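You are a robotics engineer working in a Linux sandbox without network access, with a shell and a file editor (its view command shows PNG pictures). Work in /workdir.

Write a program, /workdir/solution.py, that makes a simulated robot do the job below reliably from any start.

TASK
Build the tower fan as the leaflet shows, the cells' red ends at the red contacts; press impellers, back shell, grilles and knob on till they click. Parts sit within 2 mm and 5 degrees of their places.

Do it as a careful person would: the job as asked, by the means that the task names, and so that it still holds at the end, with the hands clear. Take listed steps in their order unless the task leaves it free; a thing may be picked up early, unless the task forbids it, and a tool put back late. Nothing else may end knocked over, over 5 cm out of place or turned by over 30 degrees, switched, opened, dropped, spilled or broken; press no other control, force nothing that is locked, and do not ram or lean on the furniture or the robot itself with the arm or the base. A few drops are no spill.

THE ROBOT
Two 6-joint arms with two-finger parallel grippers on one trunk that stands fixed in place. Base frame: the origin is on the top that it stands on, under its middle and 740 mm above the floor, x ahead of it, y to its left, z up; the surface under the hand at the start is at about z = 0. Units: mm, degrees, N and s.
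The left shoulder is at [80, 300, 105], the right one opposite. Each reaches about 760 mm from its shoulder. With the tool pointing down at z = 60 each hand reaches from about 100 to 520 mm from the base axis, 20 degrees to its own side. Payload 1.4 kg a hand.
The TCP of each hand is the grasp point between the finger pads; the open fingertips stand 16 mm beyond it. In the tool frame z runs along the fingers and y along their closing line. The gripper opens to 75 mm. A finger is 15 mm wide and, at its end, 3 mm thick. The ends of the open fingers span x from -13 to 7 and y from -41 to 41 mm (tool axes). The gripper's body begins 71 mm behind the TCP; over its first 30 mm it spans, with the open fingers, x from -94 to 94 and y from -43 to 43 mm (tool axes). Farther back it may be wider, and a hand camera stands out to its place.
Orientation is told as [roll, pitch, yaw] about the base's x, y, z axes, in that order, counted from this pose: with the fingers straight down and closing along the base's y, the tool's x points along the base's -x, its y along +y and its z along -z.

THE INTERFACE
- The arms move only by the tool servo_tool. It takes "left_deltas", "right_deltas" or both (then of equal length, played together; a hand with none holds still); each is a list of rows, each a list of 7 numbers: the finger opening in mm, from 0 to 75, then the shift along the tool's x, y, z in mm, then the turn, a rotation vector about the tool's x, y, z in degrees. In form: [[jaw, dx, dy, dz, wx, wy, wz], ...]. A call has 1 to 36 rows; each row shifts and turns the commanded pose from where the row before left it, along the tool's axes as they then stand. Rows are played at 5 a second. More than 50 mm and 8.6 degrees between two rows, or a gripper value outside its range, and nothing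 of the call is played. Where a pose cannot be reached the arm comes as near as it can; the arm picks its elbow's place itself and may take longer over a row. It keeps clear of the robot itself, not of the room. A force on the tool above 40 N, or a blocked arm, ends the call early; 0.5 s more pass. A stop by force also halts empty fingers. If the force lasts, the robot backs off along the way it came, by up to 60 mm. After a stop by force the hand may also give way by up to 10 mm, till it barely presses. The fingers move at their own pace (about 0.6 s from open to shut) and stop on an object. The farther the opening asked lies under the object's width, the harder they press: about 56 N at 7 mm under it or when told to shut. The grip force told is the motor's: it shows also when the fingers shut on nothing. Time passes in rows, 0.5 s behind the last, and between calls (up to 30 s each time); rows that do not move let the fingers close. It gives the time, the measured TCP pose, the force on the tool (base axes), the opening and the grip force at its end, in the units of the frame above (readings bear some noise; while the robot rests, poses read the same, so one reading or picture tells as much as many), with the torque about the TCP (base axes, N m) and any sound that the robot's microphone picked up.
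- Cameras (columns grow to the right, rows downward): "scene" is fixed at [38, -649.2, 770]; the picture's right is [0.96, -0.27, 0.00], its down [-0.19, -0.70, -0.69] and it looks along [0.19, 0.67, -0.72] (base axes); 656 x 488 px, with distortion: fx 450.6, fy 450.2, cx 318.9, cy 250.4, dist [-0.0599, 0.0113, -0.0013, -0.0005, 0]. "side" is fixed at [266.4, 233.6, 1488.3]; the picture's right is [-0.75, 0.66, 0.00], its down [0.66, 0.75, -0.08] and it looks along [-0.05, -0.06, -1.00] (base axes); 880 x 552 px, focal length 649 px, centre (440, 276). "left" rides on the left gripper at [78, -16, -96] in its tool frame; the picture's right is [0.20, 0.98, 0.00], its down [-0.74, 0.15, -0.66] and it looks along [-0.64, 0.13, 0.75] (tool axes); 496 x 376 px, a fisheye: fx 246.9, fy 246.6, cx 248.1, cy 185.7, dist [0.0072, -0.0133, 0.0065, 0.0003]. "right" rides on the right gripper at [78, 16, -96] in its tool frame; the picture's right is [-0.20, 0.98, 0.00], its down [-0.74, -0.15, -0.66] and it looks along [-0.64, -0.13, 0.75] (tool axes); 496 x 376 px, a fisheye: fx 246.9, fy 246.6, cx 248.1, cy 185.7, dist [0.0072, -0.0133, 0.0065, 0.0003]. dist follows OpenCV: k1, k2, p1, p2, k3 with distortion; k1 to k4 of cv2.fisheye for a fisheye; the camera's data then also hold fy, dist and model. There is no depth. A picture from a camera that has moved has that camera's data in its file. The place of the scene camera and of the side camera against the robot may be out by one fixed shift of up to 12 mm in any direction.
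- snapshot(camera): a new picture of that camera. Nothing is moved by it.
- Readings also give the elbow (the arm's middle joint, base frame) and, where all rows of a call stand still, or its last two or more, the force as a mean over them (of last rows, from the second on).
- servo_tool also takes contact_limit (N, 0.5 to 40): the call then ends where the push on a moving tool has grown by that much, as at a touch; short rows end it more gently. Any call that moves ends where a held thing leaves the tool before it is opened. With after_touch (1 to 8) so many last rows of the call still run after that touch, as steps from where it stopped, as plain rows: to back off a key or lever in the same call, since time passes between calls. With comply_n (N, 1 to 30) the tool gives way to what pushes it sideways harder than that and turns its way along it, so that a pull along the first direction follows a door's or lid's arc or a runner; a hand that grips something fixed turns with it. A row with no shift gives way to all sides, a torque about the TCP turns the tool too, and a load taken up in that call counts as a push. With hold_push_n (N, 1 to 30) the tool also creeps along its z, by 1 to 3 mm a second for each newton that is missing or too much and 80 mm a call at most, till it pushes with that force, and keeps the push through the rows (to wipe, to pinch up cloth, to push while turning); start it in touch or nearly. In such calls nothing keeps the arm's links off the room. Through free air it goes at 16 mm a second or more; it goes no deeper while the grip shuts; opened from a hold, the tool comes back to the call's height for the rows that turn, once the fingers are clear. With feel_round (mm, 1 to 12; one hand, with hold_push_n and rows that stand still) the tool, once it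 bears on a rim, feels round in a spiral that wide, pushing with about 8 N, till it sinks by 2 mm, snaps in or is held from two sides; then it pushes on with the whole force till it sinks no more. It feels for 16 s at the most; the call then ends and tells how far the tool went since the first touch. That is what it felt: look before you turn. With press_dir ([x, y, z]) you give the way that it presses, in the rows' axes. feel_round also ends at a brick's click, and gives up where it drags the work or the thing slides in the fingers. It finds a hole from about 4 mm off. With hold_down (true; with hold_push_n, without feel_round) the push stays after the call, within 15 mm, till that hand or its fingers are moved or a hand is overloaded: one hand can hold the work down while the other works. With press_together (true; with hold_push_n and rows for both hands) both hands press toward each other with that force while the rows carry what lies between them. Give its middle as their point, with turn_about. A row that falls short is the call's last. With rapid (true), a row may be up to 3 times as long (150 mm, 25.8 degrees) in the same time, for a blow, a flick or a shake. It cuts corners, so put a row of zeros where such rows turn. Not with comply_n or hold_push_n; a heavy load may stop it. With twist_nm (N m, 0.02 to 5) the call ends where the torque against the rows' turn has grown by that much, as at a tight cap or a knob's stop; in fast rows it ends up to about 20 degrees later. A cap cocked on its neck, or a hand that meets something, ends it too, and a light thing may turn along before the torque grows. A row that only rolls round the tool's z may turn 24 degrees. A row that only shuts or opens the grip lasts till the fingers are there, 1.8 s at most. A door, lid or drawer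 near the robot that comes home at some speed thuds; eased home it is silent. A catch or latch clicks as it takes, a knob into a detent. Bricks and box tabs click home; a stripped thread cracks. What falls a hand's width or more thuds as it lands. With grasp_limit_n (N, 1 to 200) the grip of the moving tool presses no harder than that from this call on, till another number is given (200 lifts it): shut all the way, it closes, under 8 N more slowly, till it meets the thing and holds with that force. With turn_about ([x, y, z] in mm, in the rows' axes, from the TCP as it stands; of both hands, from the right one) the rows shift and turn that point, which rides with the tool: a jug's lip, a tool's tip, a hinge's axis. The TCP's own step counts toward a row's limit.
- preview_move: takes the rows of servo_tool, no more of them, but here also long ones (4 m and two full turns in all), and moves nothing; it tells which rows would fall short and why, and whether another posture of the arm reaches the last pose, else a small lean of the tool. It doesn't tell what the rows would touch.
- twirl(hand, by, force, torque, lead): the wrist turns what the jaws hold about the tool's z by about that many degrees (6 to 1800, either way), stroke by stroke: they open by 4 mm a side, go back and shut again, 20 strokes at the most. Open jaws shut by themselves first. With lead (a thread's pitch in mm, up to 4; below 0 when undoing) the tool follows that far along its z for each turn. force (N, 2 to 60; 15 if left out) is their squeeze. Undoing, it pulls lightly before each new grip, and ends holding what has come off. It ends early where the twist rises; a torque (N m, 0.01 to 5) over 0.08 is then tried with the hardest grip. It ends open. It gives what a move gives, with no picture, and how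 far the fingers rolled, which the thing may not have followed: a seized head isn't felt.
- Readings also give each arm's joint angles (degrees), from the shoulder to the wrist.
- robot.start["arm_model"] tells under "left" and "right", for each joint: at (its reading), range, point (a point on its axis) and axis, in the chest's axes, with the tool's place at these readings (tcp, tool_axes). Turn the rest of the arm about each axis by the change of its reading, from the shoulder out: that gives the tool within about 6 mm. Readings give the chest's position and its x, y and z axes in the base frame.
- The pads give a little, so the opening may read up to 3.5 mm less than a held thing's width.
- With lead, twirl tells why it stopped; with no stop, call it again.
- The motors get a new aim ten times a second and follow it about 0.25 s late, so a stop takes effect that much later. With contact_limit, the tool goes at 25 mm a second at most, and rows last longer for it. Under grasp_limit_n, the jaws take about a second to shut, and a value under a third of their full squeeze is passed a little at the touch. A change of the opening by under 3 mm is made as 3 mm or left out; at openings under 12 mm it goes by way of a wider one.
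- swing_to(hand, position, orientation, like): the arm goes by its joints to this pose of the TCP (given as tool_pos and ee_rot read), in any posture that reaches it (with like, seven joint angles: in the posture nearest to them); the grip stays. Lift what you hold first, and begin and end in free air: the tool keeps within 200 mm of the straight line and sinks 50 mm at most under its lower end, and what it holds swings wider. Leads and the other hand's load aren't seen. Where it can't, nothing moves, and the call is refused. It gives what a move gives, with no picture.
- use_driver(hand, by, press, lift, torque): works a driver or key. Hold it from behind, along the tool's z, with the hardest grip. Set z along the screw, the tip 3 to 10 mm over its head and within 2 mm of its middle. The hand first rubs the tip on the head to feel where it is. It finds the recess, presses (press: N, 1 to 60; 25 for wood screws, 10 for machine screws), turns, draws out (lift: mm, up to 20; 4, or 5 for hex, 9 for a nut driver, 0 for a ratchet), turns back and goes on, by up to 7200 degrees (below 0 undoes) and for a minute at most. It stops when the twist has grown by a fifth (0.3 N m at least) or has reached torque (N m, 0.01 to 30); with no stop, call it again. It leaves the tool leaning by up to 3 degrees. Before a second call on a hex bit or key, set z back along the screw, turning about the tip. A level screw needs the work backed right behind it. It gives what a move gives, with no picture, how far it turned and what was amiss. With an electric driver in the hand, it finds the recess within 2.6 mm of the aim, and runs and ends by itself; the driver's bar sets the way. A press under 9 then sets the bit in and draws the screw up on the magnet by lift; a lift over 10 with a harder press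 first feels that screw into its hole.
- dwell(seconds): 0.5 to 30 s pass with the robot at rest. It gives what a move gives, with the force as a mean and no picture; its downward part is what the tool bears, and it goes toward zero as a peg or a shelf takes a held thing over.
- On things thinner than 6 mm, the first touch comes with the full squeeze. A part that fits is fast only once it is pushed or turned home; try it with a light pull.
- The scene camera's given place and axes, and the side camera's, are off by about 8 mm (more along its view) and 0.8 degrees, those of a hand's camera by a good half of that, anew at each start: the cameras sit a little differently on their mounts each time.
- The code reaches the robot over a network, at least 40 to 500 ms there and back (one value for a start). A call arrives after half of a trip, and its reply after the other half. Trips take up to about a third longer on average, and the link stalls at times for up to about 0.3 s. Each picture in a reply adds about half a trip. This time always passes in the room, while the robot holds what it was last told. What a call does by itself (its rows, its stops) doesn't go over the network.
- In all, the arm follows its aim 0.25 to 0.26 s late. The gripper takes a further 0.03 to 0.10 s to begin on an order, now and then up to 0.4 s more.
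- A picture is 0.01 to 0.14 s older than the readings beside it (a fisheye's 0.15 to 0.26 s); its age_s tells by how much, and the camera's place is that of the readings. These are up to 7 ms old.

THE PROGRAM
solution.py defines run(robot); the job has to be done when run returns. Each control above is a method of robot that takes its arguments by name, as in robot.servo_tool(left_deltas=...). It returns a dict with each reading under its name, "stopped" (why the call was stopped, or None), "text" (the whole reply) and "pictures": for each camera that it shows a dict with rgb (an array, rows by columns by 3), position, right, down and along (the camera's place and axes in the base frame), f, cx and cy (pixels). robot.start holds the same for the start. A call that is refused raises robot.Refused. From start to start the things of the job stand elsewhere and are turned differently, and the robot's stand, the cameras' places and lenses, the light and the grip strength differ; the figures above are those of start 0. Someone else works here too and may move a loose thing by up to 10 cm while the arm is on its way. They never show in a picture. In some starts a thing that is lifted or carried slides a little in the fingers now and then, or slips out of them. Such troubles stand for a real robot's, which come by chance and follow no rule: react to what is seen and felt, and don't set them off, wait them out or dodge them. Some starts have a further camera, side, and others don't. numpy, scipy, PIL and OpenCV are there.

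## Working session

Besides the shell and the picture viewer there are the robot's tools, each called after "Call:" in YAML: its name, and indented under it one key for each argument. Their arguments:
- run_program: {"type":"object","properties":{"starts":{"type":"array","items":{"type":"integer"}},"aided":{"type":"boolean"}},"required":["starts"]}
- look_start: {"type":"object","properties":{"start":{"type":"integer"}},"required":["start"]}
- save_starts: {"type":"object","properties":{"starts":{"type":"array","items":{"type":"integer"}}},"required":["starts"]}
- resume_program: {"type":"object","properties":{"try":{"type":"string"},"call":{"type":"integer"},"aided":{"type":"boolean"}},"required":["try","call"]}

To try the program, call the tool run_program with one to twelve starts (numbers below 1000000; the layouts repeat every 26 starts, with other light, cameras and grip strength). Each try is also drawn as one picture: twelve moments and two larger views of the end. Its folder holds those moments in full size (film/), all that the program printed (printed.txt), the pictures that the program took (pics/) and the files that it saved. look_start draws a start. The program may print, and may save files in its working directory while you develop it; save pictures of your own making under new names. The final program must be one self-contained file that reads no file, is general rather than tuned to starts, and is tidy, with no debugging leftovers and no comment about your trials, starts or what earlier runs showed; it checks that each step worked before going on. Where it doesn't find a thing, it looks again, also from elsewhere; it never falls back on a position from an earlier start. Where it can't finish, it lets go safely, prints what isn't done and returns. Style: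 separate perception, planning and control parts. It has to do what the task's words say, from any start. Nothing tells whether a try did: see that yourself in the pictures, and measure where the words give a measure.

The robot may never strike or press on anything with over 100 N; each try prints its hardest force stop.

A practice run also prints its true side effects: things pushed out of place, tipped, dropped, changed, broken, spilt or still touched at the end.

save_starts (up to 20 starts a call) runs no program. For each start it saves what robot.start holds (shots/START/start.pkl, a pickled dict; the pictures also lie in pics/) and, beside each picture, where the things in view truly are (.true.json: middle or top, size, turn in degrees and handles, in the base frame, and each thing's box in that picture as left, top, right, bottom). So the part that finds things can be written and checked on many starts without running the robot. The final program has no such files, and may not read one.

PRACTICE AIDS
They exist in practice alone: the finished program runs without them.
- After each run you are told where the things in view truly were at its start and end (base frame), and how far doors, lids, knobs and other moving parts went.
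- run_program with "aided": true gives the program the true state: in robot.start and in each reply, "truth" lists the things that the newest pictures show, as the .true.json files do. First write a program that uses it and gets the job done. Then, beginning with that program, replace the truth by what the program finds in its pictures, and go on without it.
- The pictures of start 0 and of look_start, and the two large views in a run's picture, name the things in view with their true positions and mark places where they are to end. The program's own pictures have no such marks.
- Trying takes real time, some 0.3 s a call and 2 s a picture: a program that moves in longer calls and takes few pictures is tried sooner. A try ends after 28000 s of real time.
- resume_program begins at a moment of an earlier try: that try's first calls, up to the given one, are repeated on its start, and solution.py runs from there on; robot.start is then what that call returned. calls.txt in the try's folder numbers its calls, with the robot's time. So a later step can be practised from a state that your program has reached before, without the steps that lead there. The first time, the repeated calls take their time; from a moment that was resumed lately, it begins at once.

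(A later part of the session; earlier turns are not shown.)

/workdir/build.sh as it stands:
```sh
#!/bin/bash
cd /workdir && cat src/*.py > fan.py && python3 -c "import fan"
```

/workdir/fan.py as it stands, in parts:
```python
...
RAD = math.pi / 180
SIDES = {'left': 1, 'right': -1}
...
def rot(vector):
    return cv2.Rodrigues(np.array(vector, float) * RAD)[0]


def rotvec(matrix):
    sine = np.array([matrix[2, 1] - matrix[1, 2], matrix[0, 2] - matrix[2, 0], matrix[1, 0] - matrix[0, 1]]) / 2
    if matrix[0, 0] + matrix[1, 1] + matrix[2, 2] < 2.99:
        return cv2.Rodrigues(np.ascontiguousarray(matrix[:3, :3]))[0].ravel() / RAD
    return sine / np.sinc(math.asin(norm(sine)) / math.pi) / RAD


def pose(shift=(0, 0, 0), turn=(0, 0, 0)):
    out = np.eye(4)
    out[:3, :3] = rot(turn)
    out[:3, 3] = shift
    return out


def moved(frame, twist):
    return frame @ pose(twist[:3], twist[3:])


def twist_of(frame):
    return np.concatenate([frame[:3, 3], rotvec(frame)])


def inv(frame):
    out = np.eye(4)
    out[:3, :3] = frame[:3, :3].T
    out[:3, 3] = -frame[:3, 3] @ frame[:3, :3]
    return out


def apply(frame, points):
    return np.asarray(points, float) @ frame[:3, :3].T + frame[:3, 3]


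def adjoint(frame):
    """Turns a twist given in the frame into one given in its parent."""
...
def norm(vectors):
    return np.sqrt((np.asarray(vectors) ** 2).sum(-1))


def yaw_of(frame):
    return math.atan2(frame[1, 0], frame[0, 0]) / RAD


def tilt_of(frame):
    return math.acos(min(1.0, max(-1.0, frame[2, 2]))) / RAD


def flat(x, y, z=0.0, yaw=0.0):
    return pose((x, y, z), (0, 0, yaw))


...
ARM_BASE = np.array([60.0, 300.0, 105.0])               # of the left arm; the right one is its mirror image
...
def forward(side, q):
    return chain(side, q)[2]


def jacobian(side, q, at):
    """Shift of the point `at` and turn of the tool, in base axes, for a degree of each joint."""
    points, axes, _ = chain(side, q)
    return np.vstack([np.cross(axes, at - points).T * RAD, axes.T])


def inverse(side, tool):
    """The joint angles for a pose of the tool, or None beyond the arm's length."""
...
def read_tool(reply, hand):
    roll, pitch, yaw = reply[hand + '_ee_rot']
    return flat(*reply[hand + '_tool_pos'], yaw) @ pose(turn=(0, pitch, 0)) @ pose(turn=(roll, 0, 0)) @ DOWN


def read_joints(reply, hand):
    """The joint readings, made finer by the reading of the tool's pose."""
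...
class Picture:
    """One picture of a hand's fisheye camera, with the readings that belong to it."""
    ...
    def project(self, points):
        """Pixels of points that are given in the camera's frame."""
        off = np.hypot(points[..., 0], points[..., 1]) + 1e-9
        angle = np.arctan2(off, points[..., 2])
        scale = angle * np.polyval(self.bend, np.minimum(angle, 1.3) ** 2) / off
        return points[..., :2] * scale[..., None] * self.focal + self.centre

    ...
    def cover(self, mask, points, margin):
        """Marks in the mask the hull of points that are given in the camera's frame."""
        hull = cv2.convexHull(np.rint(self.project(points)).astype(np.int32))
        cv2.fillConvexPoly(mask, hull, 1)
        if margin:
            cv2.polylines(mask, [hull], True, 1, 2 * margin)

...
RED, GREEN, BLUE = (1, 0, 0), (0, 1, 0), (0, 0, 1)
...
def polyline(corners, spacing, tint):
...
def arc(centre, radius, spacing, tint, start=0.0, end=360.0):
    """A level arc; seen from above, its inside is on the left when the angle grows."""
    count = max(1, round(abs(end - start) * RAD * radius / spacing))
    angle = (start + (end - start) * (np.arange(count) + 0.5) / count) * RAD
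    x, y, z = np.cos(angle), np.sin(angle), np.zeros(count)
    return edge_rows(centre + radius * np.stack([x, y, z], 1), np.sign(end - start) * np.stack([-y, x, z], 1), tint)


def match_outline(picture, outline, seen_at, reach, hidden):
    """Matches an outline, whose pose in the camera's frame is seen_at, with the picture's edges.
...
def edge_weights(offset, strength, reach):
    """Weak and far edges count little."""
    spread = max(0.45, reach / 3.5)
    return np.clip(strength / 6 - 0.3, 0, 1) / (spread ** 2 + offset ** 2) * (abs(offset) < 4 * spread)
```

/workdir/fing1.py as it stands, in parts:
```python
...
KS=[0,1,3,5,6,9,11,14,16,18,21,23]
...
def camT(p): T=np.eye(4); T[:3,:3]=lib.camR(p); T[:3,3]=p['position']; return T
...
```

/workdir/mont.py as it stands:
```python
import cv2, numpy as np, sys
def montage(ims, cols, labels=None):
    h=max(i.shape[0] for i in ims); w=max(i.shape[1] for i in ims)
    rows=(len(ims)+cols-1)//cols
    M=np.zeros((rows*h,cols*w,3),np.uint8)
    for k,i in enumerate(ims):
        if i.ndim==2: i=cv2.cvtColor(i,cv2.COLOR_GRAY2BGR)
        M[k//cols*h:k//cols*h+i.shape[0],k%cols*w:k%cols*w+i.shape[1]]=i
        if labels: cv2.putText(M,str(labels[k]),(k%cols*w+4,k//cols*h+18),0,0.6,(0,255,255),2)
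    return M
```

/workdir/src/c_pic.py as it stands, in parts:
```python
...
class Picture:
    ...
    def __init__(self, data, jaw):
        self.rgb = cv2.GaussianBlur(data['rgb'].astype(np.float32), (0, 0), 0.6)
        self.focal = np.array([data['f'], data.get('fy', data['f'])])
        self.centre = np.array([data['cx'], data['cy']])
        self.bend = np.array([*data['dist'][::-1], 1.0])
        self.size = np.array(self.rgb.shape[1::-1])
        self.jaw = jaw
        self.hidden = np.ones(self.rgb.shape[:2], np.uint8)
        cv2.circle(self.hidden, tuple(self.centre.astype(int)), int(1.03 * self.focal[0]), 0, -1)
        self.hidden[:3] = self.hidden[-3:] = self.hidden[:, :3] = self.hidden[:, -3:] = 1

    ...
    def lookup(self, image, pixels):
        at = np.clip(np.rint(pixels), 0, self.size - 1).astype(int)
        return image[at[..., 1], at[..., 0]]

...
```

View /workdir/v/a.png

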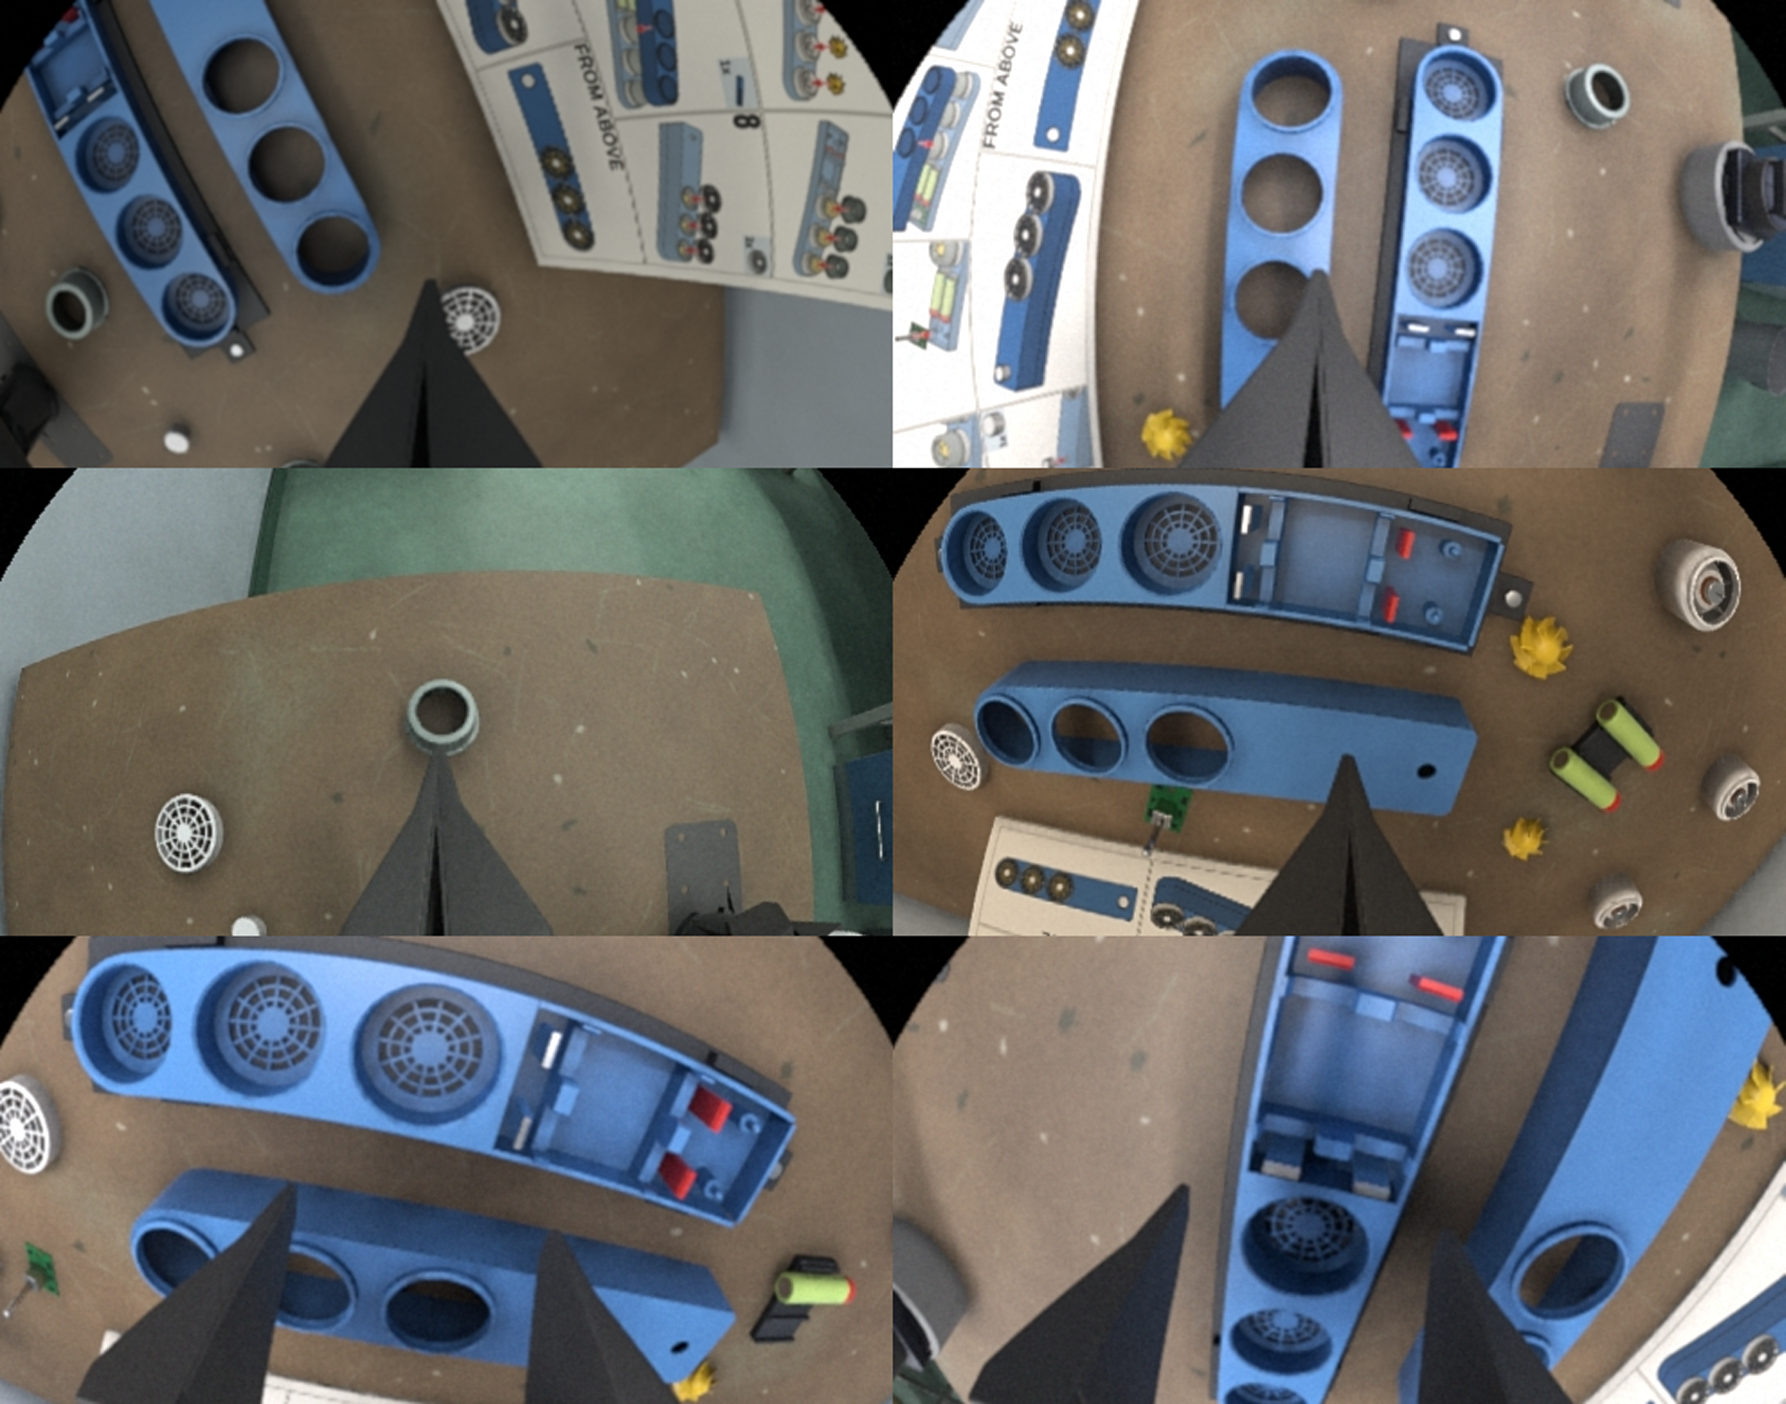

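```bash
cd /workdir && export OMP_NUM_THREADS=1 && cat > t.py <<'E'
from fing1 import *
R=[]
for k in KS:
  for d in lib.ldp(f'runs/009_start{k}/scan.pkl')[:12]:
    h=d['h']; q=np.delete(d['r'][h+'_joint angles'],2); F=forward(SIDES[h],q); T=read_tool(d['r'],h); C=camT(d['pic']); m=M0[h][:3,3]
    R.append(np.r_[T[:3,3]-F[:3,3],rotvec(T@inv(F)),C[:3,3]-apply(F,m),C[:3,3]-apply(T,m),SIDES[h],k])
R=np.array(R)
for s in (1,-1): print(R[R[:,-2]==s].std(0),R[R[:,-2]==s].mean(0))
print(R[:12])
print(lib.ldp('runs/009_start0/scan.pkl')[0]['r'])
E
python3 t.py
```

```text
[0.19 0.2  0.22 0.04 0.05 0.05 0.42 0.53 0.29 0.48 0.48 0.24 0.   7.5 ] [-0.03  0.04  0.01 -0.    0.01  0.   -0.13 -0.01  0.   -0.11 -0.06 -0.02  1.   10.58]
[0.16 0.17 0.21 0.04 0.05 0.05 0.72 0.66 0.34 0.7  0.63 0.28 0.   7.5 ] [ 0.03 -0.03  0.05  0.01 -0.01 -0.01 -0.21  0.19 -0.05 -0.24  0.22 -0.1  -1.   10.58]
[[-0.02  0.    0.12 -0.05 -0.04 -0.03  0.47 -0.02  0.13  0.58 -0.13 -0.02  1.    0.  ]
 [ 0.3  -0.13 -0.01 -0.08 -0.04 -0.06  1.56  0.12  0.6   1.32  0.09  0.63 -1.    0.  ]
 [-0.08 -0.   -0.21  0.01  0.04 -0.09  0.48 -0.18 -0.15  0.51 -0.15  0.07  1.    0.  ]
 [ 0.01  0.05 -0.14  0.05  0.04 -0.06  0.78 -0.21 -0.3   0.63 -0.17 -0.21 -1.    0.  ]
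 [-0.2   0.1  -0.25 -0.03 -0.01  0.1   0.58 -0.35 -0.29  0.79 -0.4  -0.02  1.    0.  ]
 [ 0.04 -0.2   0.06 -0.06 -0.01 -0.    0.28 -0.68 -0.4   0.26 -0.58 -0.43 -1.    0.  ]
 [-0.18 -0.04 -0.02  0.    0.02 -0.04  0.45 -0.46  0.07  0.61 -0.48  0.06  1.    0.  ]
 [ 0.3   0.04 -0.22 -0.05 -0.   -0.01  0.6  -0.66 -0.02  0.31 -0.79  0.21 -1.    0.  ]
 [-0.05 -0.31  0.44 -0.01 -0.13 -0.05  0.63 -0.65  0.5   0.98 -0.35  0.05  1.    0.  ]
 [ 0.09  0.    0.07 -0.03  0.06 -0.03  0.84 -0.59 -0.05  0.62 -0.65 -0.11 -1.    0.  ]
 [-0.07  0.21  0.38 -0.05 -0.    0.01  0.57 -0.26  0.5   0.63 -0.58  0.09  1.    0.  ]
 [ 0.21  0.06  0.3   0.    0.    0.07  0.63 -0.46  0.14  0.44 -0.53 -0.16 -1.    0.  ]]
{'stopped': None, 't': 4.6, 'left_tool_pos': [304.2, 335.4, 156.5], 'left_ee_rot': [-23.0, 40.3, -143.3], 'left_ft_force': [3.5, -2.0, 1.1], 'left_mean force': [3.15, -2.3, 1.59], 'left_torque': [-0.09, 0.1, 0.04], 'left_grip_width': 0.0, 'left_grip_force': 43.1, 'left_joint angles': [28.5, -12.2, 0.0, 126.3, 74.5, 134.8, -102.7], 'left_elbow': [28.2, 317.0, 362.9], 'right_tool_pos': [366.2, -127.6, 175.1], 'right_ee_rot': [3.4, 29.4, -82.2], 'right_ft_force': [5.7, -1.1, 2.1], 'right_mean force': [6.19, -0.78, 2.8], 'right_torque': [-0.13, 0.03, 0.07], 'right_grip_width': 0.0, 'right_grip_force': 43.2, 'right_joint angles': [9.5, 8.4, 0.0, 94.1, 72.7, 60.7, 93.8], 'right_elbow': [117.9, -289.9, 365.8], "left joints allow a turn about the tool's z of": [10.0, -240.0], "right joints allow a turn about the tool's z of": [20.0, -220.0], 'chest position': [0.1, -0.0, 105.0], 'chest axes': [[1.0, 0.0, 0.0], [0.0, 1.0, 0.0], [0.0, 0.0, 1.0]], 'truth': [{'name': 'tower fan motor', 'centre': [151.0, 450.0, 20.0], 'size': [50.0, 50.0, 39.0], 'yaw': 158.0, 'tilt': 0, 'foot_top_z': [0.0, 39.0]}, {'name':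 'air duct', 'centre': [159.0, -46.0, 13.0], 'size': [52.0, 52.0, 26.0], 'yaw': 29.0, 'tilt': 0, 'foot_top_z': [0.0, 26.0]}, {'name': 'tower fan motor', 'centre': [513.0, 507.0, 20.0], 'size': [50.0, 50.0, 39.0], 'yaw': 20.0, 'tilt': 0, 'foot_top_z': [0.0, 39.0]}, {'name': 'air duct', 'centre': [201.0, -200.0, 13.0], 'size': [52.0, 52.0, 26.0], 'yaw': 16.0, 'tilt': 0, 'foot_top_z': [0.0, 26.0]}, {'name': 'tower fan motor', 'centre': [252.0, 446.0, 20.0], 'size': [50.0, 50.0, 39.0], 'yaw': 152.0, 'tilt': 0, 'foot_top_z': [0.0, 39.0]}, {'name': 'air duct', 'centre': [345.0, -344.0, 13.0], 'size': [52.0, 52.0, 26.0], 'yaw': 18.0, 'tilt': 0, 'foot_top_z': [0.0, 26.0]}, {'name': 'red-tipped cell', 'centre': [332.0, 369.0, 17.0], 'size': [65.0, 17.0, 17.0], 'yaw': -78.0, 'tilt': 0, 'foot_top_z': [8.0, 25.0]}, {'name': 'red-tipped cell', 'centre': [538.0, 389.0, 9.0], 'size': [65.0, 17.0, 17.0], 'yaw': -43.0, 'tilt': 0, 'foot_top_z': [0.0, 17.0]}, {'name': 'control board', 'centre': [468.0, -158.0, 26.0], 'size': [30.0, 46.0, 51.0], 'yaw': 75.0, 'tilt': 0, 'foot_top_z': [0.0, 51.0]}, {'name': 'impeller', 'centre': [457.0, 245.0, 7.0], 'size': [37.0, 37.0, 14.0], 'yaw': -2.0, 'tilt': 0, 'foot_top_z': [0.0, 15.0]}, {'name': 'impeller', 'centre': [443.0, 346.0, 7.0], 'size': [37.0, 37.0, 14.0], 'yaw': -135.0, 'tilt': 0, 'foot_top_z': [0.0, 15.0]}, {'name': 'impeller', 'centre': [314.0, 566.0, 7.0], 'size': [37.0, 37.0, 14.0], 'yaw': 86.0, 'tilt': 0, 'foot_top_z': [0.0, 15.0]}, {'name': 'tower fan back shell', 'centre': [383.0, 138.0, 21.0], 'size': [307.0, 60.0, 42.0], 'yaw': -89.0, 'tilt': 0, 'foot_top_z': [0.0, 43.0]}, {'name': 'speed knob', 'centre': [396.0, -222.0, 8.0], 'size': [22.0, 22.0, 15.0], 'yaw': -150.0, 'tilt': 0, 'foot_top_z': [0.0, 15.0]}, {'name': 'inlet grille',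 'centre': [341.0, -118.0, 6.0], 'size': [59.0, 59.0, 12.0], 'yaw': 146.0, 'tilt': 0, 'foot_top_z': [0.0, 12.0]}, {'name': 'inlet grille', 'centre': [227.0, -379.0, 6.0], 'size': [59.0, 59.0, 12.0], 'yaw': 1.0, 'tilt': 0, 'foot_top_z': [0.0, 12.0]}]}
```

```bash
cd /workdir && export OMP_NUM_THREADS=1 && cat > t.py <<'E'
from fing1 import *
for h in SIDES:
    A=np.array([(inv(forward(SIDES[h],read_joints(d['r'],h)))@camT(d['pic'])) for k in KS for d in lib.ldp(f'runs/009_start{k}/scan.pkl')[:12] if d['h']==h]).mean(0)
    np.set_printoptions(precision=4); print(A, np.degrees(np.arccos(A[2,2])), np.degrees(np.arctan2(A[1,0],A[0,0])))
    s=SIDES[h]; print(flat(78,-16*s,-96,90-11.6*s)@pose(turn=(-41,0,0)))
E
python3 t.py
cat > src/d_shapes.py <<'E'
# ================================================== perception: shapes of the parts
#
# A part's frame lies in the middle of its underside, with z up. The front shell's lies in its top face, with x
# toward the round end. Each outline function takes the camera's place in that frame and a spacing of the points.

SHELL_TOP = 25.0                                        # height of the front shell's top face above the table
SHELL_END, SHELL_HALF, SHELL_WALL = 153.6, 30.1, 2.6
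WELLS, WELL_RADIUS, BAY_END = (-0.5, 61.5, 123.5), 25.65, -31.0
BOARD_X = -131.5
YELLOW, LIME, LEAF, NAVY = (0.5, 0.5, -1), (0, 1, -0.4), (-1, 1, 0), (-0.7, 0, 0.7)


def ring(radius, z, spacing, tint, x=0.0, y=0.0):
    """A level circle, with the tint inside it or, for a radius below 0, outside."""
    return arc((x, y, z), abs(radius), spacing, tint, 0, math.copysign(360, radius))


def flanks(eye, radius, low, high, spacing, tint, foot=True):
    """The two sides of an upright cylinder, and the near part of its foot."""
    away = math.hypot(eye[0], eye[1])
    if away < radius * 1.15:
        return np.zeros((0, 9))
    heading, half = math.atan2(eye[1], eye[0]) / RAD, math.acos(radius / away) / RAD
    first, last = (radius * rot((0, 0, heading + turn))[:2, 0] for turn in (-half, half))
    rows = [polyline([(*first, high), (*first, low)], spacing * 1.5, tint),
            polyline([(*last, low), (*last, high)], spacing * 1.5, tint)]
    if foot:
        rows.append(arc((0, 0, low), radius, spacing, tint, heading - half, heading + half))
    return np.vstack(rows)


def shell_rim(z, spacing, tint):
    end, half = -SHELL_END, SHELL_HALF
    return np.vstack([polyline([(WELLS[2], half, z), (end + 3, half, z)], spacing, tint),
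                      polyline([(end, half - 3, z), (end, 3 - half, z)], spacing, tint),
                      polyline([(end + 3, -half, z), (WELLS[2], -half, z)], spacing, tint),
                      arc((WELLS[2], 0, z), half, spacing, tint, -90, 90)])


def front_outline(eye, spacing, wells=WELLS):
    end, half = SHELL_WALL - SHELL_END, SHELL_HALF - SHELL_WALL
    bay = polyline([(BAY_END, -half, 0), (end, -half, 0), (end, half, 0), (BAY_END, half, 0), (BAY_END, -half, 0)],
                   spacing * 1.5, BLUE)
    return np.vstack([shell_rim(0, spacing * 1.5, BLUE), bay] + [ring(-WELL_RADIUS, 0, spacing, BLUE, x) for x in wells])


E
cat > src/e_fit.py <<'E'
# ============================================================ perception: fitting

class Fit:
    """A thing's pose in the camera's frame, and how well the picture bears it out."""

    def __init__(self, seen_at, information, matched, shown, total):
        self.seen_at, self.information, self.matched = seen_at, information, matched
        self.support = matched / max(shown, 1)
        self.shown = shown / max(total, 1)


def fit_outline(picture, outline_of, expected, spread, reaches, hidden=None, start=None):
    """Fits a thing that is expected at a pose in the camera's frame, give or take a twist of the size spread."""
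    hidden = picture.hidden if hidden is None else hidden
    seen_at = expected if start is None else start
    prior = np.diag(1 / np.square(np.array(spread, float)))
    for count, reach in enumerate(reaches):
        if count % 3 == 0:
            eye = inv(seen_at)[:3, 3]
            outline = outline_of(eye, max(1.0, norm(eye) / 120))
        offset, strength, slope = match_outline(picture, outline, seen_at, reach, hidden)
        step = np.zeros(6)
        for _ in range(2):
            weight = 0.25 * edge_weights(offset - slope @ step, strength, reach)
            information = slope.T @ (slope * weight[:, None])
            step = np.linalg.solve(information + prior,
                                   slope.T @ (weight * offset) + prior @ twist_of(inv(seen_at) @ expected))
        seen_at = moved(seen_at, step)
    matched = np.sum((abs(offset - slope @ step) < 0.7) & (strength > 2.5))
    return Fit(seen_at, information, matched, len(offset), len(outline))


def closing_in(reach):
    """Search widths in pixels, from reach down to the finest."""
    return [max(2, round(reach * 0.72 ** step)) for step in range(3 + round(math.log(reach / 2) / 0.33))]


# A finger's corners, with y counted outward from its pad: the tip, then up its outer edge, and up its back edge.
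FINGER_FRONT = np.array([[4.8, 0, 16.2], [6.4, 1.8, 13.6], [7.0, 6.4, -13.5], [7.4, 23.2, -54.6], [4.5, 23.4, -61.8]])
FINGER_BACK = np.array([[-56.0, 1.7, -43.4], [-8.2, -0.4, 14.1], [4.8, 0, 16.2]])


def finger(corners, jaw, side):
    return (corners + (0, jaw / 2, 0)) * (1, side, 1)


def finger_outline(jaw):
    edges = [FINGER_FRONT, FINGER_BACK] if jaw > 60 else [FINGER_FRONT]
    return np.vstack([polyline(finger(corners, jaw, side), 2, np.multiply(RED, side))
                      for side in (-1, 1) for corners in edges])


def hide_hand(picture, mount):
    """Marks what the hand itself covers in the picture."""
    tool = inv(mount)
    for side in (-1, 1):
        tip = np.vstack([FINGER_FRONT[:3], FINGER_BACK[1:], (-31, 0, -16)])
        root = np.vstack([FINGER_FRONT[2:], (-31, 0, -16), (-80, 0, -68), (-60, 20, -68), (8, 23, -68), (8, 0, -68)])
        for corners in (tip, root):
            picture.cover(picture.hidden, apply(tool, finger(corners, picture.jaw, side)), 2)
    plate = [(x, y, z) for x, z in ((8, -67), (8, -95), (-60, -67)) for y in np.linspace(-52, 52, 5)]
    picture.cover(picture.hidden, apply(tool, plate), 3)


def fit_mount(pictures, nominal):
    """Where the camera sits on the tool, from the fingers' outlines. Gives the pose and its information matrix."""
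    prior = np.diag(1 / np.square([4, 4, 7, 0.5, 0.5, 0.5]))
    best = (-1, nominal, prior)
    for depth in (0, -8, 8):
        mount = moved(nominal, (0, 0, depth, 0, 0, 0))
        for reach in [20] + closing_in(20):
            information, pull, matched = prior.copy(), prior @ twist_of(inv(mount) @ nominal), 0
            for picture in pictures:
                offset, strength, slope = match_outline(picture, finger_outline(picture.jaw), inv(mount), reach,
                                                        picture.hidden)
                weight = edge_weights(offset, strength, reach) * 0.1 / len(pictures)
                slope = -slope @ adjoint(mount)
                information += slope.T @ (slope * weight[:, None])
                pull += slope.T @ (weight * offset)
                matched += np.sum((abs(offset) < 0.7) & (strength > 2.5))
            mount = moved(mount, np.linalg.solve(information, pull))
        best = max(best, (matched, mount, information), key=lambda found: found[0])
    return best[1:]


E
./build.sh; cat > dev.py <<'E'
from fan import *; import lib,pickle,glob,time,sys
from mont import montage
np.set_printoptions(precision=2,suppress=True,linewidth=170)
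KS=[0,1,3,5,6,9,11,14,16,18,21,23]
ldp=lib.ldp
def NOM(h): s=SIDES[h]; return flat(78,-16*s,-96,90-11.6*s)@pose(turn=(-41,0,0))
def show(P,items=(),s=2,box=None,gain=1.3,mask=None):
    im=np.clip(P.rgb[:,:,::-1]*gain,0,255).astype(np.uint8)
    if mask is not None: im[mask>0,1]//=2
    x0,y0,x1,y1=box if box is not None else (0,0,496,376)
    im=cv2.warpAffine(im,np.array([[s,0,(.5-x0)*s-.5],[0,s,(.5-y0)*s-.5]],float),(int((x1-x0)*s),int((y1-y0)*s)),flags=cv2.INTER_CUBIC)
    for it in items:
        T,O=it[:2]; col=it[2] if len(it)>2 else (0,0,255)
        if callable(O): e=inv(T)[:3,3]; O=O(e,max(1,norm(e)/120))
        for u in (P.project(apply(T,O[:,:3]))+.5-(x0,y0))*s-.5:
            if abs(u).max()<3000: cv2.circle(im,(int(u[0]*16),int(u[1]*16)),6 if s>2 else 1,col,-1,cv2.LINE_AA,4)
    return im
def crop(P,T,items,r=45,s=4,c=(0,0,10),**k):
    u=P.project(apply(T,c)); return show(P,items,s,(u[0]-r,u[1]-r,u[0]+r,u[1]+r),**k)
def out(ims,cols,lab=None,f='a'): cv2.imwrite(f'/workdir/v/{f}.png',montage(ims,cols,lab))
E
cat > t.py <<'E'
from dev import *
ims=[]
for k in KS:
    D=ldp(f'runs/009_start{k}/scan.pkl')
    for h in SIDES:
        Ps=[Picture(d['pic'],d['r'][h+'_grip_width']) for d in D if d['h']==h]; t=time.time()
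        M,I=fit_mount([Ps[i] for i in (0,3,7)],NOM(h)); M2,I=fit_mount([Ps[i] for i in (1,2,4,6)],NOM(h))
        print(k,h,twist_of(inv(NOM(h))@M),twist_of(M2@inv(M)),round(time.time()-t,1))
        if k==0:
            for i in (3,6,7): hide_hand(Ps[i],M); ims.append(show(Ps[i],s=1,mask=Ps[i].hidden))
out(ims,3)
E
python3 t.py
```

```text
[[  0.204   -0.7385  -0.6426  78.2223]
 [  0.979    0.1543   0.1335 -16.3148]
 [  0.0005  -0.6564   0.7544 -96.4413]
 [  0.       0.       0.       1.    ]] 41.02345905021058 78.22640671752359
[[  0.2011  -0.7393  -0.6427  78.    ]
 [  0.9796   0.1518   0.1319 -16.    ]
 [  0.      -0.6561   0.7547 -96.    ]
 [  0.       0.       0.       1.    ]]
[[ -0.2014  -0.7389  -0.643   78.0376]
 [  0.9795  -0.1516  -0.1325  16.    ]
 [  0.0004  -0.6565   0.7543 -95.8832]
 [  0.       0.       0.       1.    ]] 41.034246607062606 101.61861399021889
[[ -0.2011  -0.7393  -0.6427  78.    ]
 [  0.9796  -0.1518  -0.1319  16.    ]
 [  0.      -0.6561   0.7547 -96.    ]
 [  0.       0.       0.       1.    ]]
0 left [ 5.49  1.14  9.47 -0.09  0.65 -0.11] [ 0.12 -0.12 -0.29  0.09  0.05  0.42] 0.9
0 right [-4.52 -0.55 -1.08  0.03  0.28 -0.28] [-0.87 -0.22  1.15  0.11  0.07  0.42] 0.9
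1 left [ 1.32 -0.19 -4.91  0.4  -0.36 -0.11] [-1.13  0.4   1.22 -0.23 -0.09 -0.13] 0.6
1 right [2.73 3.99 2.   0.32 0.48 0.08] [-0.74 -0.27  0.96  0.12 -0.08  0.21] 0.6
3 left [-5.68 -0.25 10.37 -0.18 -0.05 -0.01] [ 0.19 -0.05 -0.38 -0.01  0.06  0.12] 0.6
3 right [-1.15 -0.67  5.35 -0.05  0.52 -0.42] [-0.9  -0.26  1.21  0.07  0.06  0.6 ] 0.7
5 left [-0.23 -1.9  -0.25  0.16 -0.3  -0.28] [-0.87  0.26  1.01 -0.14  0.02 -0.05] 0.6
5 right [-2.65  2.88  6.6   0.04  0.24  0.06] [-0.84 -0.2   1.15  0.1   0.04  0.18] 0.7
6 left [ 1.8   2.34 -6.98 -0.21  0.12  0.12] [-1.87  0.41  2.71 -0.07  0.06 -0.02] 0.7
6 right [ 3.9  -4.37 -9.42  0.09  0.28 -0.08] [-1.88 -0.54  2.5   0.08  0.09  0.13] 0.7
9 left [-0.03  3.03  0.43 -0.24 -0.01 -0.31] [-0.48  0.11  0.71 -0.04  0.09  0.17] 0.7
9 right [-2.71  2.84  2.24 -0.14  0.28 -0.1 ] [-0.95 -0.23  1.35  0.11  0.06  0.28] 0.7
11 left [ 0.39 -3.67  4.06  0.24 -0.16 -0.4 ] [-0.81  0.27  0.91 -0.19 -0.02  0.14] 0.8
11 right [ 3.15  0.06 -3.71 -0.04  0.39 -0.16] [-1.76 -0.54  2.49  0.14  0.08  0.27] 0.7
14 left [ 0.52  0.38 -9.   -0.07 -0.04 -0.05] [-1.87  0.48  2.67 -0.1   0.13 -0.02] 0.7
14 right [ 0.45 -0.52 -6.98 -0.26  0.41 -0.05] [-1.37 -0.38  1.89  0.16  0.1   0.26] 0.7
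16 left [ 5.38 -0.01  7.3  -0.09  0.18  0.04] [ 0.08  0.02 -0.28  0.05  0.04 -0.07] 0.6
16 right [-2.43  0.33 -7.03  0.04  0.2  -0.07] [-1.26 -0.26  1.65  0.1   0.04  0.2 ] 0.6
18 left [ 0.02  0.04 -1.84 -0.07 -0.13  0.1 ] [-1.05  0.3   1.36 -0.12  0.07 -0.16] 0.6
18 right [ 2.57 -2.63  1.97  0.24  0.35  0.25] [-0.84 -0.28  0.94  0.15 -0.01  0.04] 0.6
21 left [-1.91 -0.26  4.65 -0.06 -0.1  -0.08] [-0.16  0.12  0.09 -0.1   0.04  0.02] 0.6
21 right [ 3.81 -0.73  2.   -0.13  0.58 -0.03] [-0.74 -0.29  0.92  0.15  0.06  0.29] 0.6
23 left [ 1.91 -1.44 -5.85  0.12 -0.12 -0.72] [-1.41  0.31  1.86 -0.14  0.    0.25] 0.8
23 right [-3.54  2.09 -5.54 -0.14  0.06  0.07] [-1.2  -0.18  1.68  0.1   0.09  0.07] 0.6
```

View /workdir/v/a.png

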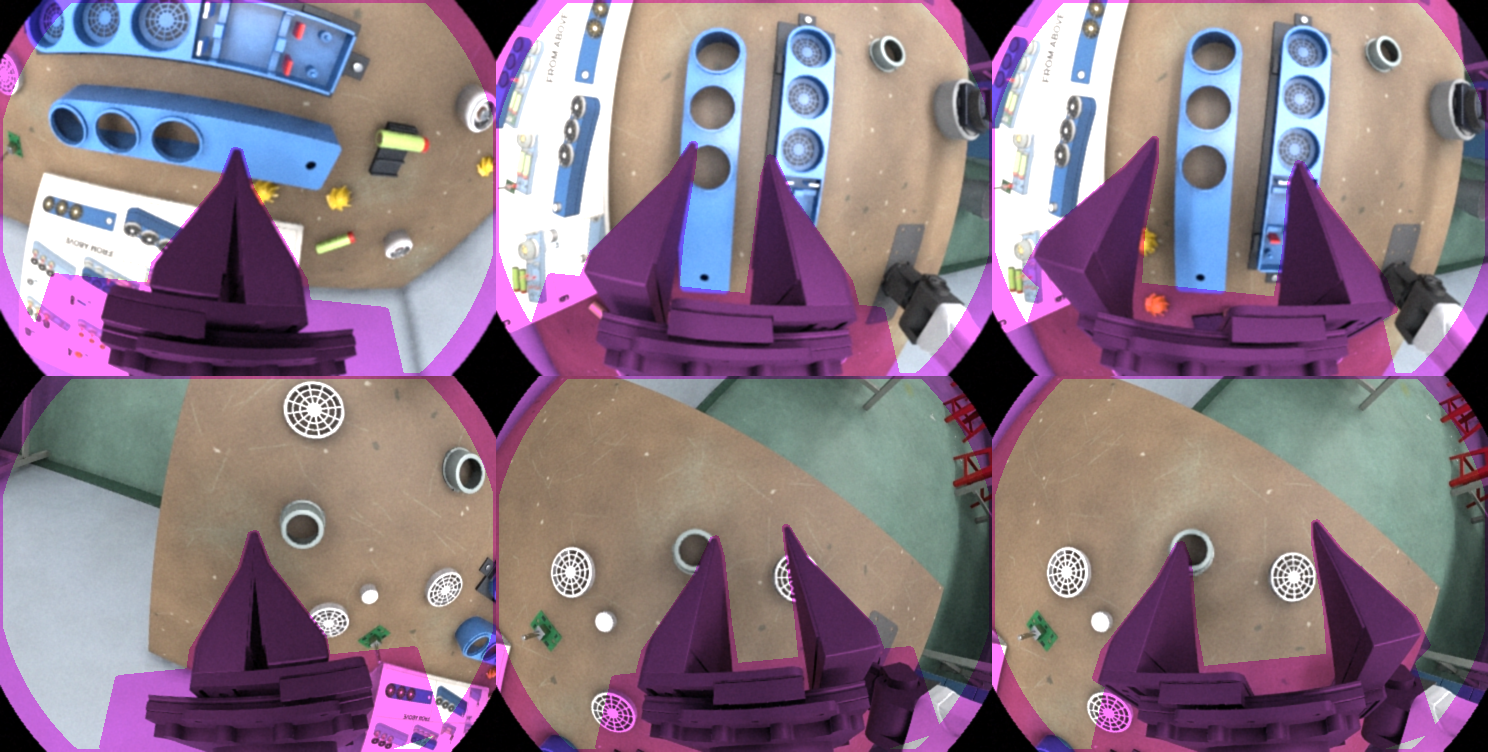

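```bash
cd /workdir && export OMP_NUM_THREADS=1 && sed -i 's/int(1.03 \* self.focal\[0\])/int(1.08 * self.focal[0])/' src/c_pic.py && sed -i 's/((8, -67), (8, -95), (-60, -67))/((7, -69), (7, -95), (-40, -69))/' src/e_fit.py && cat >> src/d_shapes.py <<'E'
BACK_TOP, COLLAR_TOP, COLLAR_OUT, COLLAR_IN, KNOB_HOLE = 36.5, 42.5, 26.8, 24.2, 4.0


def back_outline(eye, spacing):
    foot = shell_rim(0, spacing * 1.5, NAVY)
    facing = ((eye - foot[:, :3]) * foot[:, [4, 3, 5]] * (1, -1, 0)).sum(1) > 0.1 * norm(eye - foot[:, :3])
    top = shell_rim(BACK_TOP, spacing * 1.5, BLUE)
    return np.vstack([top, foot[facing], ring(-KNOB_HOLE, BACK_TOP, spacing / 2, BLUE, BOARD_X)]
                     + [ring(-COLLAR_IN, COLLAR_TOP, spacing, BLUE, x) for x in WELLS])


E
cat > src/f_rig.py <<'E'
# ======================================================= perception: self-calibration

class Rig:
    """Turns an arm's readings into true poses of its tool and camera.

    Its unknowns are, six each: the joints' offsets, their play, and small errors in the poses of the arm's base,
    of the fingers on the wrist, and of the camera on the tool.
    """
    EXPECTED = np.concatenate([np.zeros(6), np.full(6, 0.14), np.zeros(18)])
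    SPREAD = np.array([2.5] * 6 + [0.04] * 6 + [2, 2, 2, 0.4, 0.4, 0.2] + [1.5, 1.5, 2, 0.3, 0.3, 0.1] + [4] * 6)

    def __init__(self, side):
        self.side = side
        self.values = self.EXPECTED.copy()
        self.prior = np.diag(1 / self.SPREAD ** 2)
        self.seen_mount = flat(78, -16 * side, -96, 90 - 11.6 * side) @ pose(turn=(-41, 0, 0))
        self.adjust(0)

    def learn_mount(self, pictures):
        self.seen_mount, self.prior[24:, 24:] = fit_mount(pictures, self.seen_mount)
        self.adjust(0)

    def adjust(self, change):
        self.values = self.values + change
        self.offset, self.play = self.values[:6], self.values[6:12]
        foot = pose(ARM_BASE * (1, self.side, 1))
        self.base = moved(foot, self.values[12:18]) @ inv(foot)
        self.fingers = moved(np.eye(4), self.values[18:24])
        self.mount = moved(self.seen_mount, self.values[24:])

    def angles(self, q, way):
        """The links' angles, for readings q and the way (-1 to 1) that each joint last turned."""
        return q + self.offset - self.play * way

    def tool(self, angles):
        return self.base @ forward(self.side, angles) @ self.fingers

    def solve(self, tool):
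        return inverse(self.side, inv(self.base) @ tool @ inv(self.fingers))

    def camera(self, q, way):
        return self.tool(self.angles(q, way)) @ self.mount

    def camera_slope(self, q, way):
        """The camera's twist, in the base frame, for a unit of each unknown."""
        angles = self.angles(q, way)
        joints, tool = jacobian(self.side, angles, np.zeros(3)), self.tool(angles)
        return np.hstack([joints, -joints * way, adjoint(pose(ARM_BASE * (1, self.side, 1))), adjoint(tool),
                          adjoint(tool @ self.mount)])


def calibrate(rigs, places, sightings, rounds):
    """Adjusts the rigs, and the level poses of the things in places, to the sightings (view, thing, fit)."""
    size = len(Rig.SPREAD)
    first = {rig: size * n for n, rig in enumerate(rigs)}
    first.update({thing: size * len(rigs) + 3 * n for n, thing in enumerate(places)})
    total = size * len(rigs) + 3 * len(places)
    floor = np.diag(np.square([0.25] * 3 + [0.12] * 3))
    for count in range(rounds):
        information, pull = np.eye(total) * 1e-3, np.zeros(total)
        for rig in rigs:
            own = slice(first[rig], first[rig] + size)
            information[own, own] = rig.prior
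            pull[own] = rig.prior @ (Rig.EXPECTED - rig.values)
        slopes = {view: (view.camera, view.rig.camera_slope(view.q, view.way)) for view in {s[0] for s in sightings}}
        for view, thing, fit in sightings:
            camera, slope = slopes[view]
            seen = camera @ fit.seen_at
            miss = twist_of(inv(seen) @ places[thing])
            slope = np.hstack([adjoint(inv(seen)) @ slope, -np.eye(6)[:, [0, 1, 5]]])
            weight = np.linalg.solve(np.eye(6) + fit.information @ floor, fit.information)
            weight /= 1 + miss @ weight @ miss / (12 * 8.0 ** max(0, rounds - count - 2))
            own = np.r_[first[view.rig]:first[view.rig] + size, first[thing]:first[thing] + 3]
            information[np.ix_(own, own)] += slope.T @ weight @ slope
            pull[own] += slope.T @ weight @ miss
        change = np.linalg.solve(information, pull)
        for rig in rigs:
            rig.adjust(change[first[rig]:first[rig] + size])
        for thing in places:
            x, y, yaw = change[first[thing]:first[thing] + 3]
            places[thing] = places[thing] @ flat(x, y, 0, yaw)


class View:
    """A picture, with the readings of the arm that took it."""

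    def __init__(self, picture, rig, q, way):
        self.picture, self.rig, self.q, self.way = picture, rig, q, way

    @property
    def camera(self):
        return self.rig.camera(self.q, self.way)

    def on_level(self, pixels, z):
        """The points at the height z that show at these pixels."""
        camera = self.camera
        rays = self.picture.rays(pixels) @ camera[:3, :3].T
        return camera[:3, 3] + rays * ((z - camera[2, 3]) / np.minimum(rays[..., 2:], -0.05))


E
cat > src/g_find.py <<'E'
# ===================================================== perception: finding the parts

def blue_bars(view, z):
    """Rough poses of the blue bars of a shell's size in a view, the likeliest first."""
    cell, picture = 5.0, view.picture
    red, _, blue = picture.rgb.transpose(2, 0, 1)
    score = np.where(picture.hidden > 0, 0, np.where(blue > 1.6 * red + 5, 1, -0.7)).astype(np.float32)
    x, y = np.meshgrid(np.arange(0, 700, cell), np.arange(-600, 600, cell), indexing='ij')
    top = picture.lookup(score, picture.project(apply(inv(view.camera), np.stack([x, y, np.full_like(x, z)], -1))))
    if np.sum(top > 0) < 100:
        return []
    u, v = np.mgrid[-38:39, -38:39] * cell
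    yaws, scores = np.arange(0, 180, 6), []
    for yaw in yaws:
        along, across = (abs(u * math.cos(a) + v * math.sin(a)) for a in (yaw * RAD, (yaw + 90) * RAD))
        kernel = 2.0 * ((along < SHELL_END) & (across < SHELL_HALF)) - ((along < SHELL_END + 25) & (across < 50))
        scores.append(cv2.filter2D(top, -1, kernel, borderType=cv2.BORDER_CONSTANT)
                      - 0.7 * cv2.filter2D((top < 0).astype(np.float32), -1, (kernel < 0) * 1.0,
                                           borderType=cv2.BORDER_CONSTANT))
    best, which = np.max(scores, 0), np.argmax(scores, 0)
    bars = []
    while len(bars) < 3 and best.max() > 90:
        at = np.unravel_index(best.argmax(), best.shape)
        bars.append(flat(x[at], y[at], 0, yaws[which[at]]))
        local = apply(inv(bars[-1]), np.stack([x, y, 0 * x], -1))
        best[(abs(local[..., 0]) < 2 * SHELL_END) & (abs(local[..., 1]) < 55)] = 0
    return bars


def fit_bar(view, outline_of, guesses):
    """The best fit of a shell's outline, starting from each of some rough poses."""
    world = inv(view.camera)
    spread = (25, 15, 12, 3, 3, 5)

    def sparse(eye, spacing):
        return outline_of(eye, 3 * spacing)

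    rough = [fit_outline(view.picture, sparse, world @ guess, spread, (14, 11, 8, 6, 4, 3)) for guess in guesses]
    best = max(rough, key=lambda fit: fit.matched * fit.support)
    return fit_outline(view.picture, outline_of, best.seen_at, spread, (6, 4, 3, 2))


def find_shells(view):
    """Fits of the front shell and of the back shell in a view that may be out by some degrees."""
    found = {}
    for bar in blue_bars(view, 25):
        guesses = [bar @ flat(shift, 0, 0, yaw) for yaw in (0, 180) for shift in (0, -25, 25)]
        fits = {'front': fit_bar(view, front_outline, [guess @ flat(0, 0, SHELL_TOP) for guess in guesses]),
                'back': fit_bar(view, back_outline, guesses)}
        kind, fit = max(fits.items(), key=lambda item: item[1].support)
        found.setdefault(kind, []).append((fit,fits))
    return found


E
./build.sh; cat >> dev.py <<'E'
def scan(k,run='009'):
    D=ldp(f'runs/{run}_start{k}/scan.pkl'); rigs={h:Rig(SIDES[h]) for h in SIDES}; V=[]; way={}
    for d in D:
        h=d['h']; way[h]=np.where(abs(d['dir'])>1.5,np.sign(d['dir']),way.get(h,0))
        V.append(View(Picture(d['pic'],d['r'][h+'_grip_width']),rigs[h],read_joints(d['r'],h),way[h]))
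    for r in rigs.values():
        Ps=[v.picture for v in V if v.rig is r]; r.learn_mount([Ps[i] for i in (0,3,7,7)])
        for P in Ps: hide_hand(P,r.mount)
    return rigs,V[:12],D[0]['r']['truth']
E
cat > t.py <<'E'
from dev import *
for k in KS[:5]:
    rigs,V,tr=scan(k); t=time.time(); print('start',k,tr[12]['centre'],tr[12]['yaw'])
    for i,v in enumerate(V):
        for kind,L in find_shells(v).items():
            for f,fs in L:
                W=v.camera@f.seen_at
                if f.support>.35: print('  ',i,kind,W[:3,3].round(0),round(yaw_of(W)),round(tilt_of(W),1),'sup %.2f %.2f shown %.2f n %d'%(fs['front'].support,fs['back'].support,f.shown,f.matched))
    print(time.time()-t)
E
python3 t.py
```

```text
start 0 [383.0, 138.0, 21.0] -89.0
   0 back [380. 139.  -3.] -90 2.2 sup 0.50 0.71 shown 0.76 n 215
   1 front [284. 109.  18.] -90 2.2 sup 0.99 0.57 shown 0.43 n 166
   4 back [373. 143.  -6.] -90 2.4 sup 0.59 0.75 shown 0.93 n 266
   4 front [270. 117.  17.] -92 2.1 sup 0.90 0.80 shown 0.44 n 155
   5 front [290. 115.  23.] -91 1.9 sup 0.99 0.74 shown 0.30 n 116
   5 front [232. 101.  20.] -62 1.8 sup 0.74 0.25 shown 0.24 n 72
   5 back [394. 144.   3.] -89 1.4 sup 0.62 0.77 shown 0.63 n 163
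   6 back [386. 140.  -2.] -90 2.3 sup 0.53 0.64 shown 0.98 n 329
   6 front [282. 115.  21.] -92 1.7 sup 0.98 0.67 shown 0.69 n 446
   7 back [392. 137.  -9.] -90 1.4 sup 0.82 0.85 shown 0.39 n 79
   10 front [286. 298.  21.] 89 0.6 sup 0.69 0.37 shown 0.28 n 79
4.725252866744995
start 1 [345.0, -4.0, 21.0] 94.0
   1 front [236. -38.  21.] -91 2.2 sup 0.98 0.54 shown 0.88 n 388
   1 back [353.  -3.   0.] 93 2.1 sup 0.51 0.79 shown 0.50 n 146
   3 front [243. -44.  11.] -92 2.2 sup 1.00 0.52 shown 0.32 n 116
   3 front [298. -58.  12.] -118 2.8 sup 0.60 0.42 shown 0.37 n 87
   3 front [184. -57.   7.] -63 2.7 sup 0.67 0.46 shown 0.32 n 71
   4 back [342.  -6.  -4.] 94 0.9 sup 0.53 0.69 shown 0.67 n 120
   5 back [359.   2.   6.] 93 2.9 sup 0.61 0.72 shown 0.84 n 279
   6 back [346.  -4.  -2.] 94 0.9 sup 0.58 0.69 shown 0.87 n 272
   7 back [358.  -8.   1.] 93 2.9 sup 0.55 0.92 shown 0.50 n 142
   7 front [242. -40.  16.] -91 2.8 sup 1.00 0.67 shown 0.31 n 105
   7 front [179. -56.  11.] -61 2.8 sup 0.80 0.52 shown 0.25 n 70
   10 front [228. -38.  23.] -90 1.0 sup 0.92 0.52 shown 0.66 n 251
   10 back [342.  -2.  -5.] 94 3.5 sup 0.63 0.66 shown 0.74 n 174
   11 back [356.   7.  -0.] 93 0.7 sup 0.50 1.00 shown 0.09 n 26
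5.505491495132446
start 3 [394.0, 112.0, 21.0] -83.0
   0 back [389. 113. -10.] -84 1.7 sup 0.57 0.80 shown 0.55 n 150
   1 front [295. 110.  22.] -94 2.8 sup 0.97 0.58 shown 0.38 n 149
   4 back [387. 109.   4.] -84 2.0 sup 0.52 0.70 shown 1.00 n 256
   4 front [274. 106.  30.] -91 1.5 sup 0.93 0.75 shown 0.45 n 168
   5 back [423. 104.  -3.] -89 2.0 sup 0.60 0.74 shown 0.80 n 211
   5 front [310. 113.  24.] -96 1.1 sup 0.97 0.77 shown 0.41 n 155
   6 back [389. 107.  -0.] -84 2.2 sup 0.58 0.64 shown 0.99 n 325
   6 front [276. 108.  28.] -91 1.9 sup 0.98 0.67 shown 0.62 n 418
   7 back [439.  95. -13.] -89 2.2 sup 0.62 0.81 shown 0.76 n 155
   10 back [378. 259.   1.] 96 0.1 sup 0.40 0.64 shown 0.21 n 48
4.448627948760986
start 5 [383.0, 126.0, 21.0] -88.0
   0 back [391. 116.  18.] -87 4.3 sup 0.39 0.75 shown 0.60 n 163
   1 front [288. 112.  28.] -92 1.7 sup 0.97 0.55 shown 0.36 n 140
   4 back [398. 135.  -3.] -87 4.9 sup 0.57 0.77 shown 1.00 n 280
   4 front [294.  58.  12.] 91 3.5 sup 0.69 0.63 shown 0.55 n 132
   5 back [400. 129.   6.] -91 2.3 sup 0.56 0.77 shown 0.66 n 181
   5 front [297. 116.  31.] -93 1.0 sup 0.99 0.73 shown 0.25 n 99
   6 back [398. 118.   6.] -86 4.2 sup 0.41 0.70 shown 0.98 n 348
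   6 back [520. 255.  -1.] 4 2.5 sup 0.19 0.40 shown 0.25 n 36
   6 front [296. -22.  24.] 91 4.0 sup 0.82 0.49 shown 0.70 n 283
   7 back [413. 123.   0.] -92 0.7 sup 0.45 0.84 shown 0.44 n 91
   10 back [385. 274.   3.] 93 0.8 sup 0.47 0.53 shown 0.17 n 31
4.782331705093384
start 6 [381.0, -154.0, 21.0] -93.0
   0 back [ 364. -121.    0.] -91 1.4 sup 0.46 0.80 shown 0.09 n 16
   1 back [ 389. -156.   -5.] -90 4.4 sup 0.44 0.79 shown 0.54 n 160
   1 front [ 287. -197.   17.] -87 2.9 sup 0.97 0.68 shown 0.55 n 240
   3 front [ 277. -206.   11.] -88 3.1 sup 0.99 0.40 shown 0.89 n 374
   3 back [ 375. -167.  -19.] -91 2.7 sup 0.62 0.66 shown 0.76 n 172
   4 back [ 354. -154.   -5.] -94 2.8 sup 0.22 0.98 shown 0.18 n 41
   4 front [ 427. -287.   25.] 55 1.6 sup 0.49 0.28 shown 0.20 n 19
   5 front [ 289. -194.   24.] -87 2.1 sup 0.95 0.61 shown 0.91 n 560
   5 back [ 390. -153.    1.] -90 1.5 sup 0.37 0.72 shown 0.96 n 349
   6 back [ 359. -145.  -11.] -95 4.8 sup 0.50 0.97 shown 0.35 n 115
   7 back [ 371. -159.   -8.] -90 2.1 sup 0.56 0.76 shown 1.00 n 290
   7 front [ 271. -201.   20.] -87 2.5 sup 0.94 0.67 shown 0.88 n 392
   10 back [ 369. -152.  -11.] -94 0.8 sup 0.49 0.81 shown 0.20 n 48
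   11 back [ 378. -150.   -5.] -90 1.9 sup 0.55 0.69 shown 0.79 n 188
6.273259162902832
```

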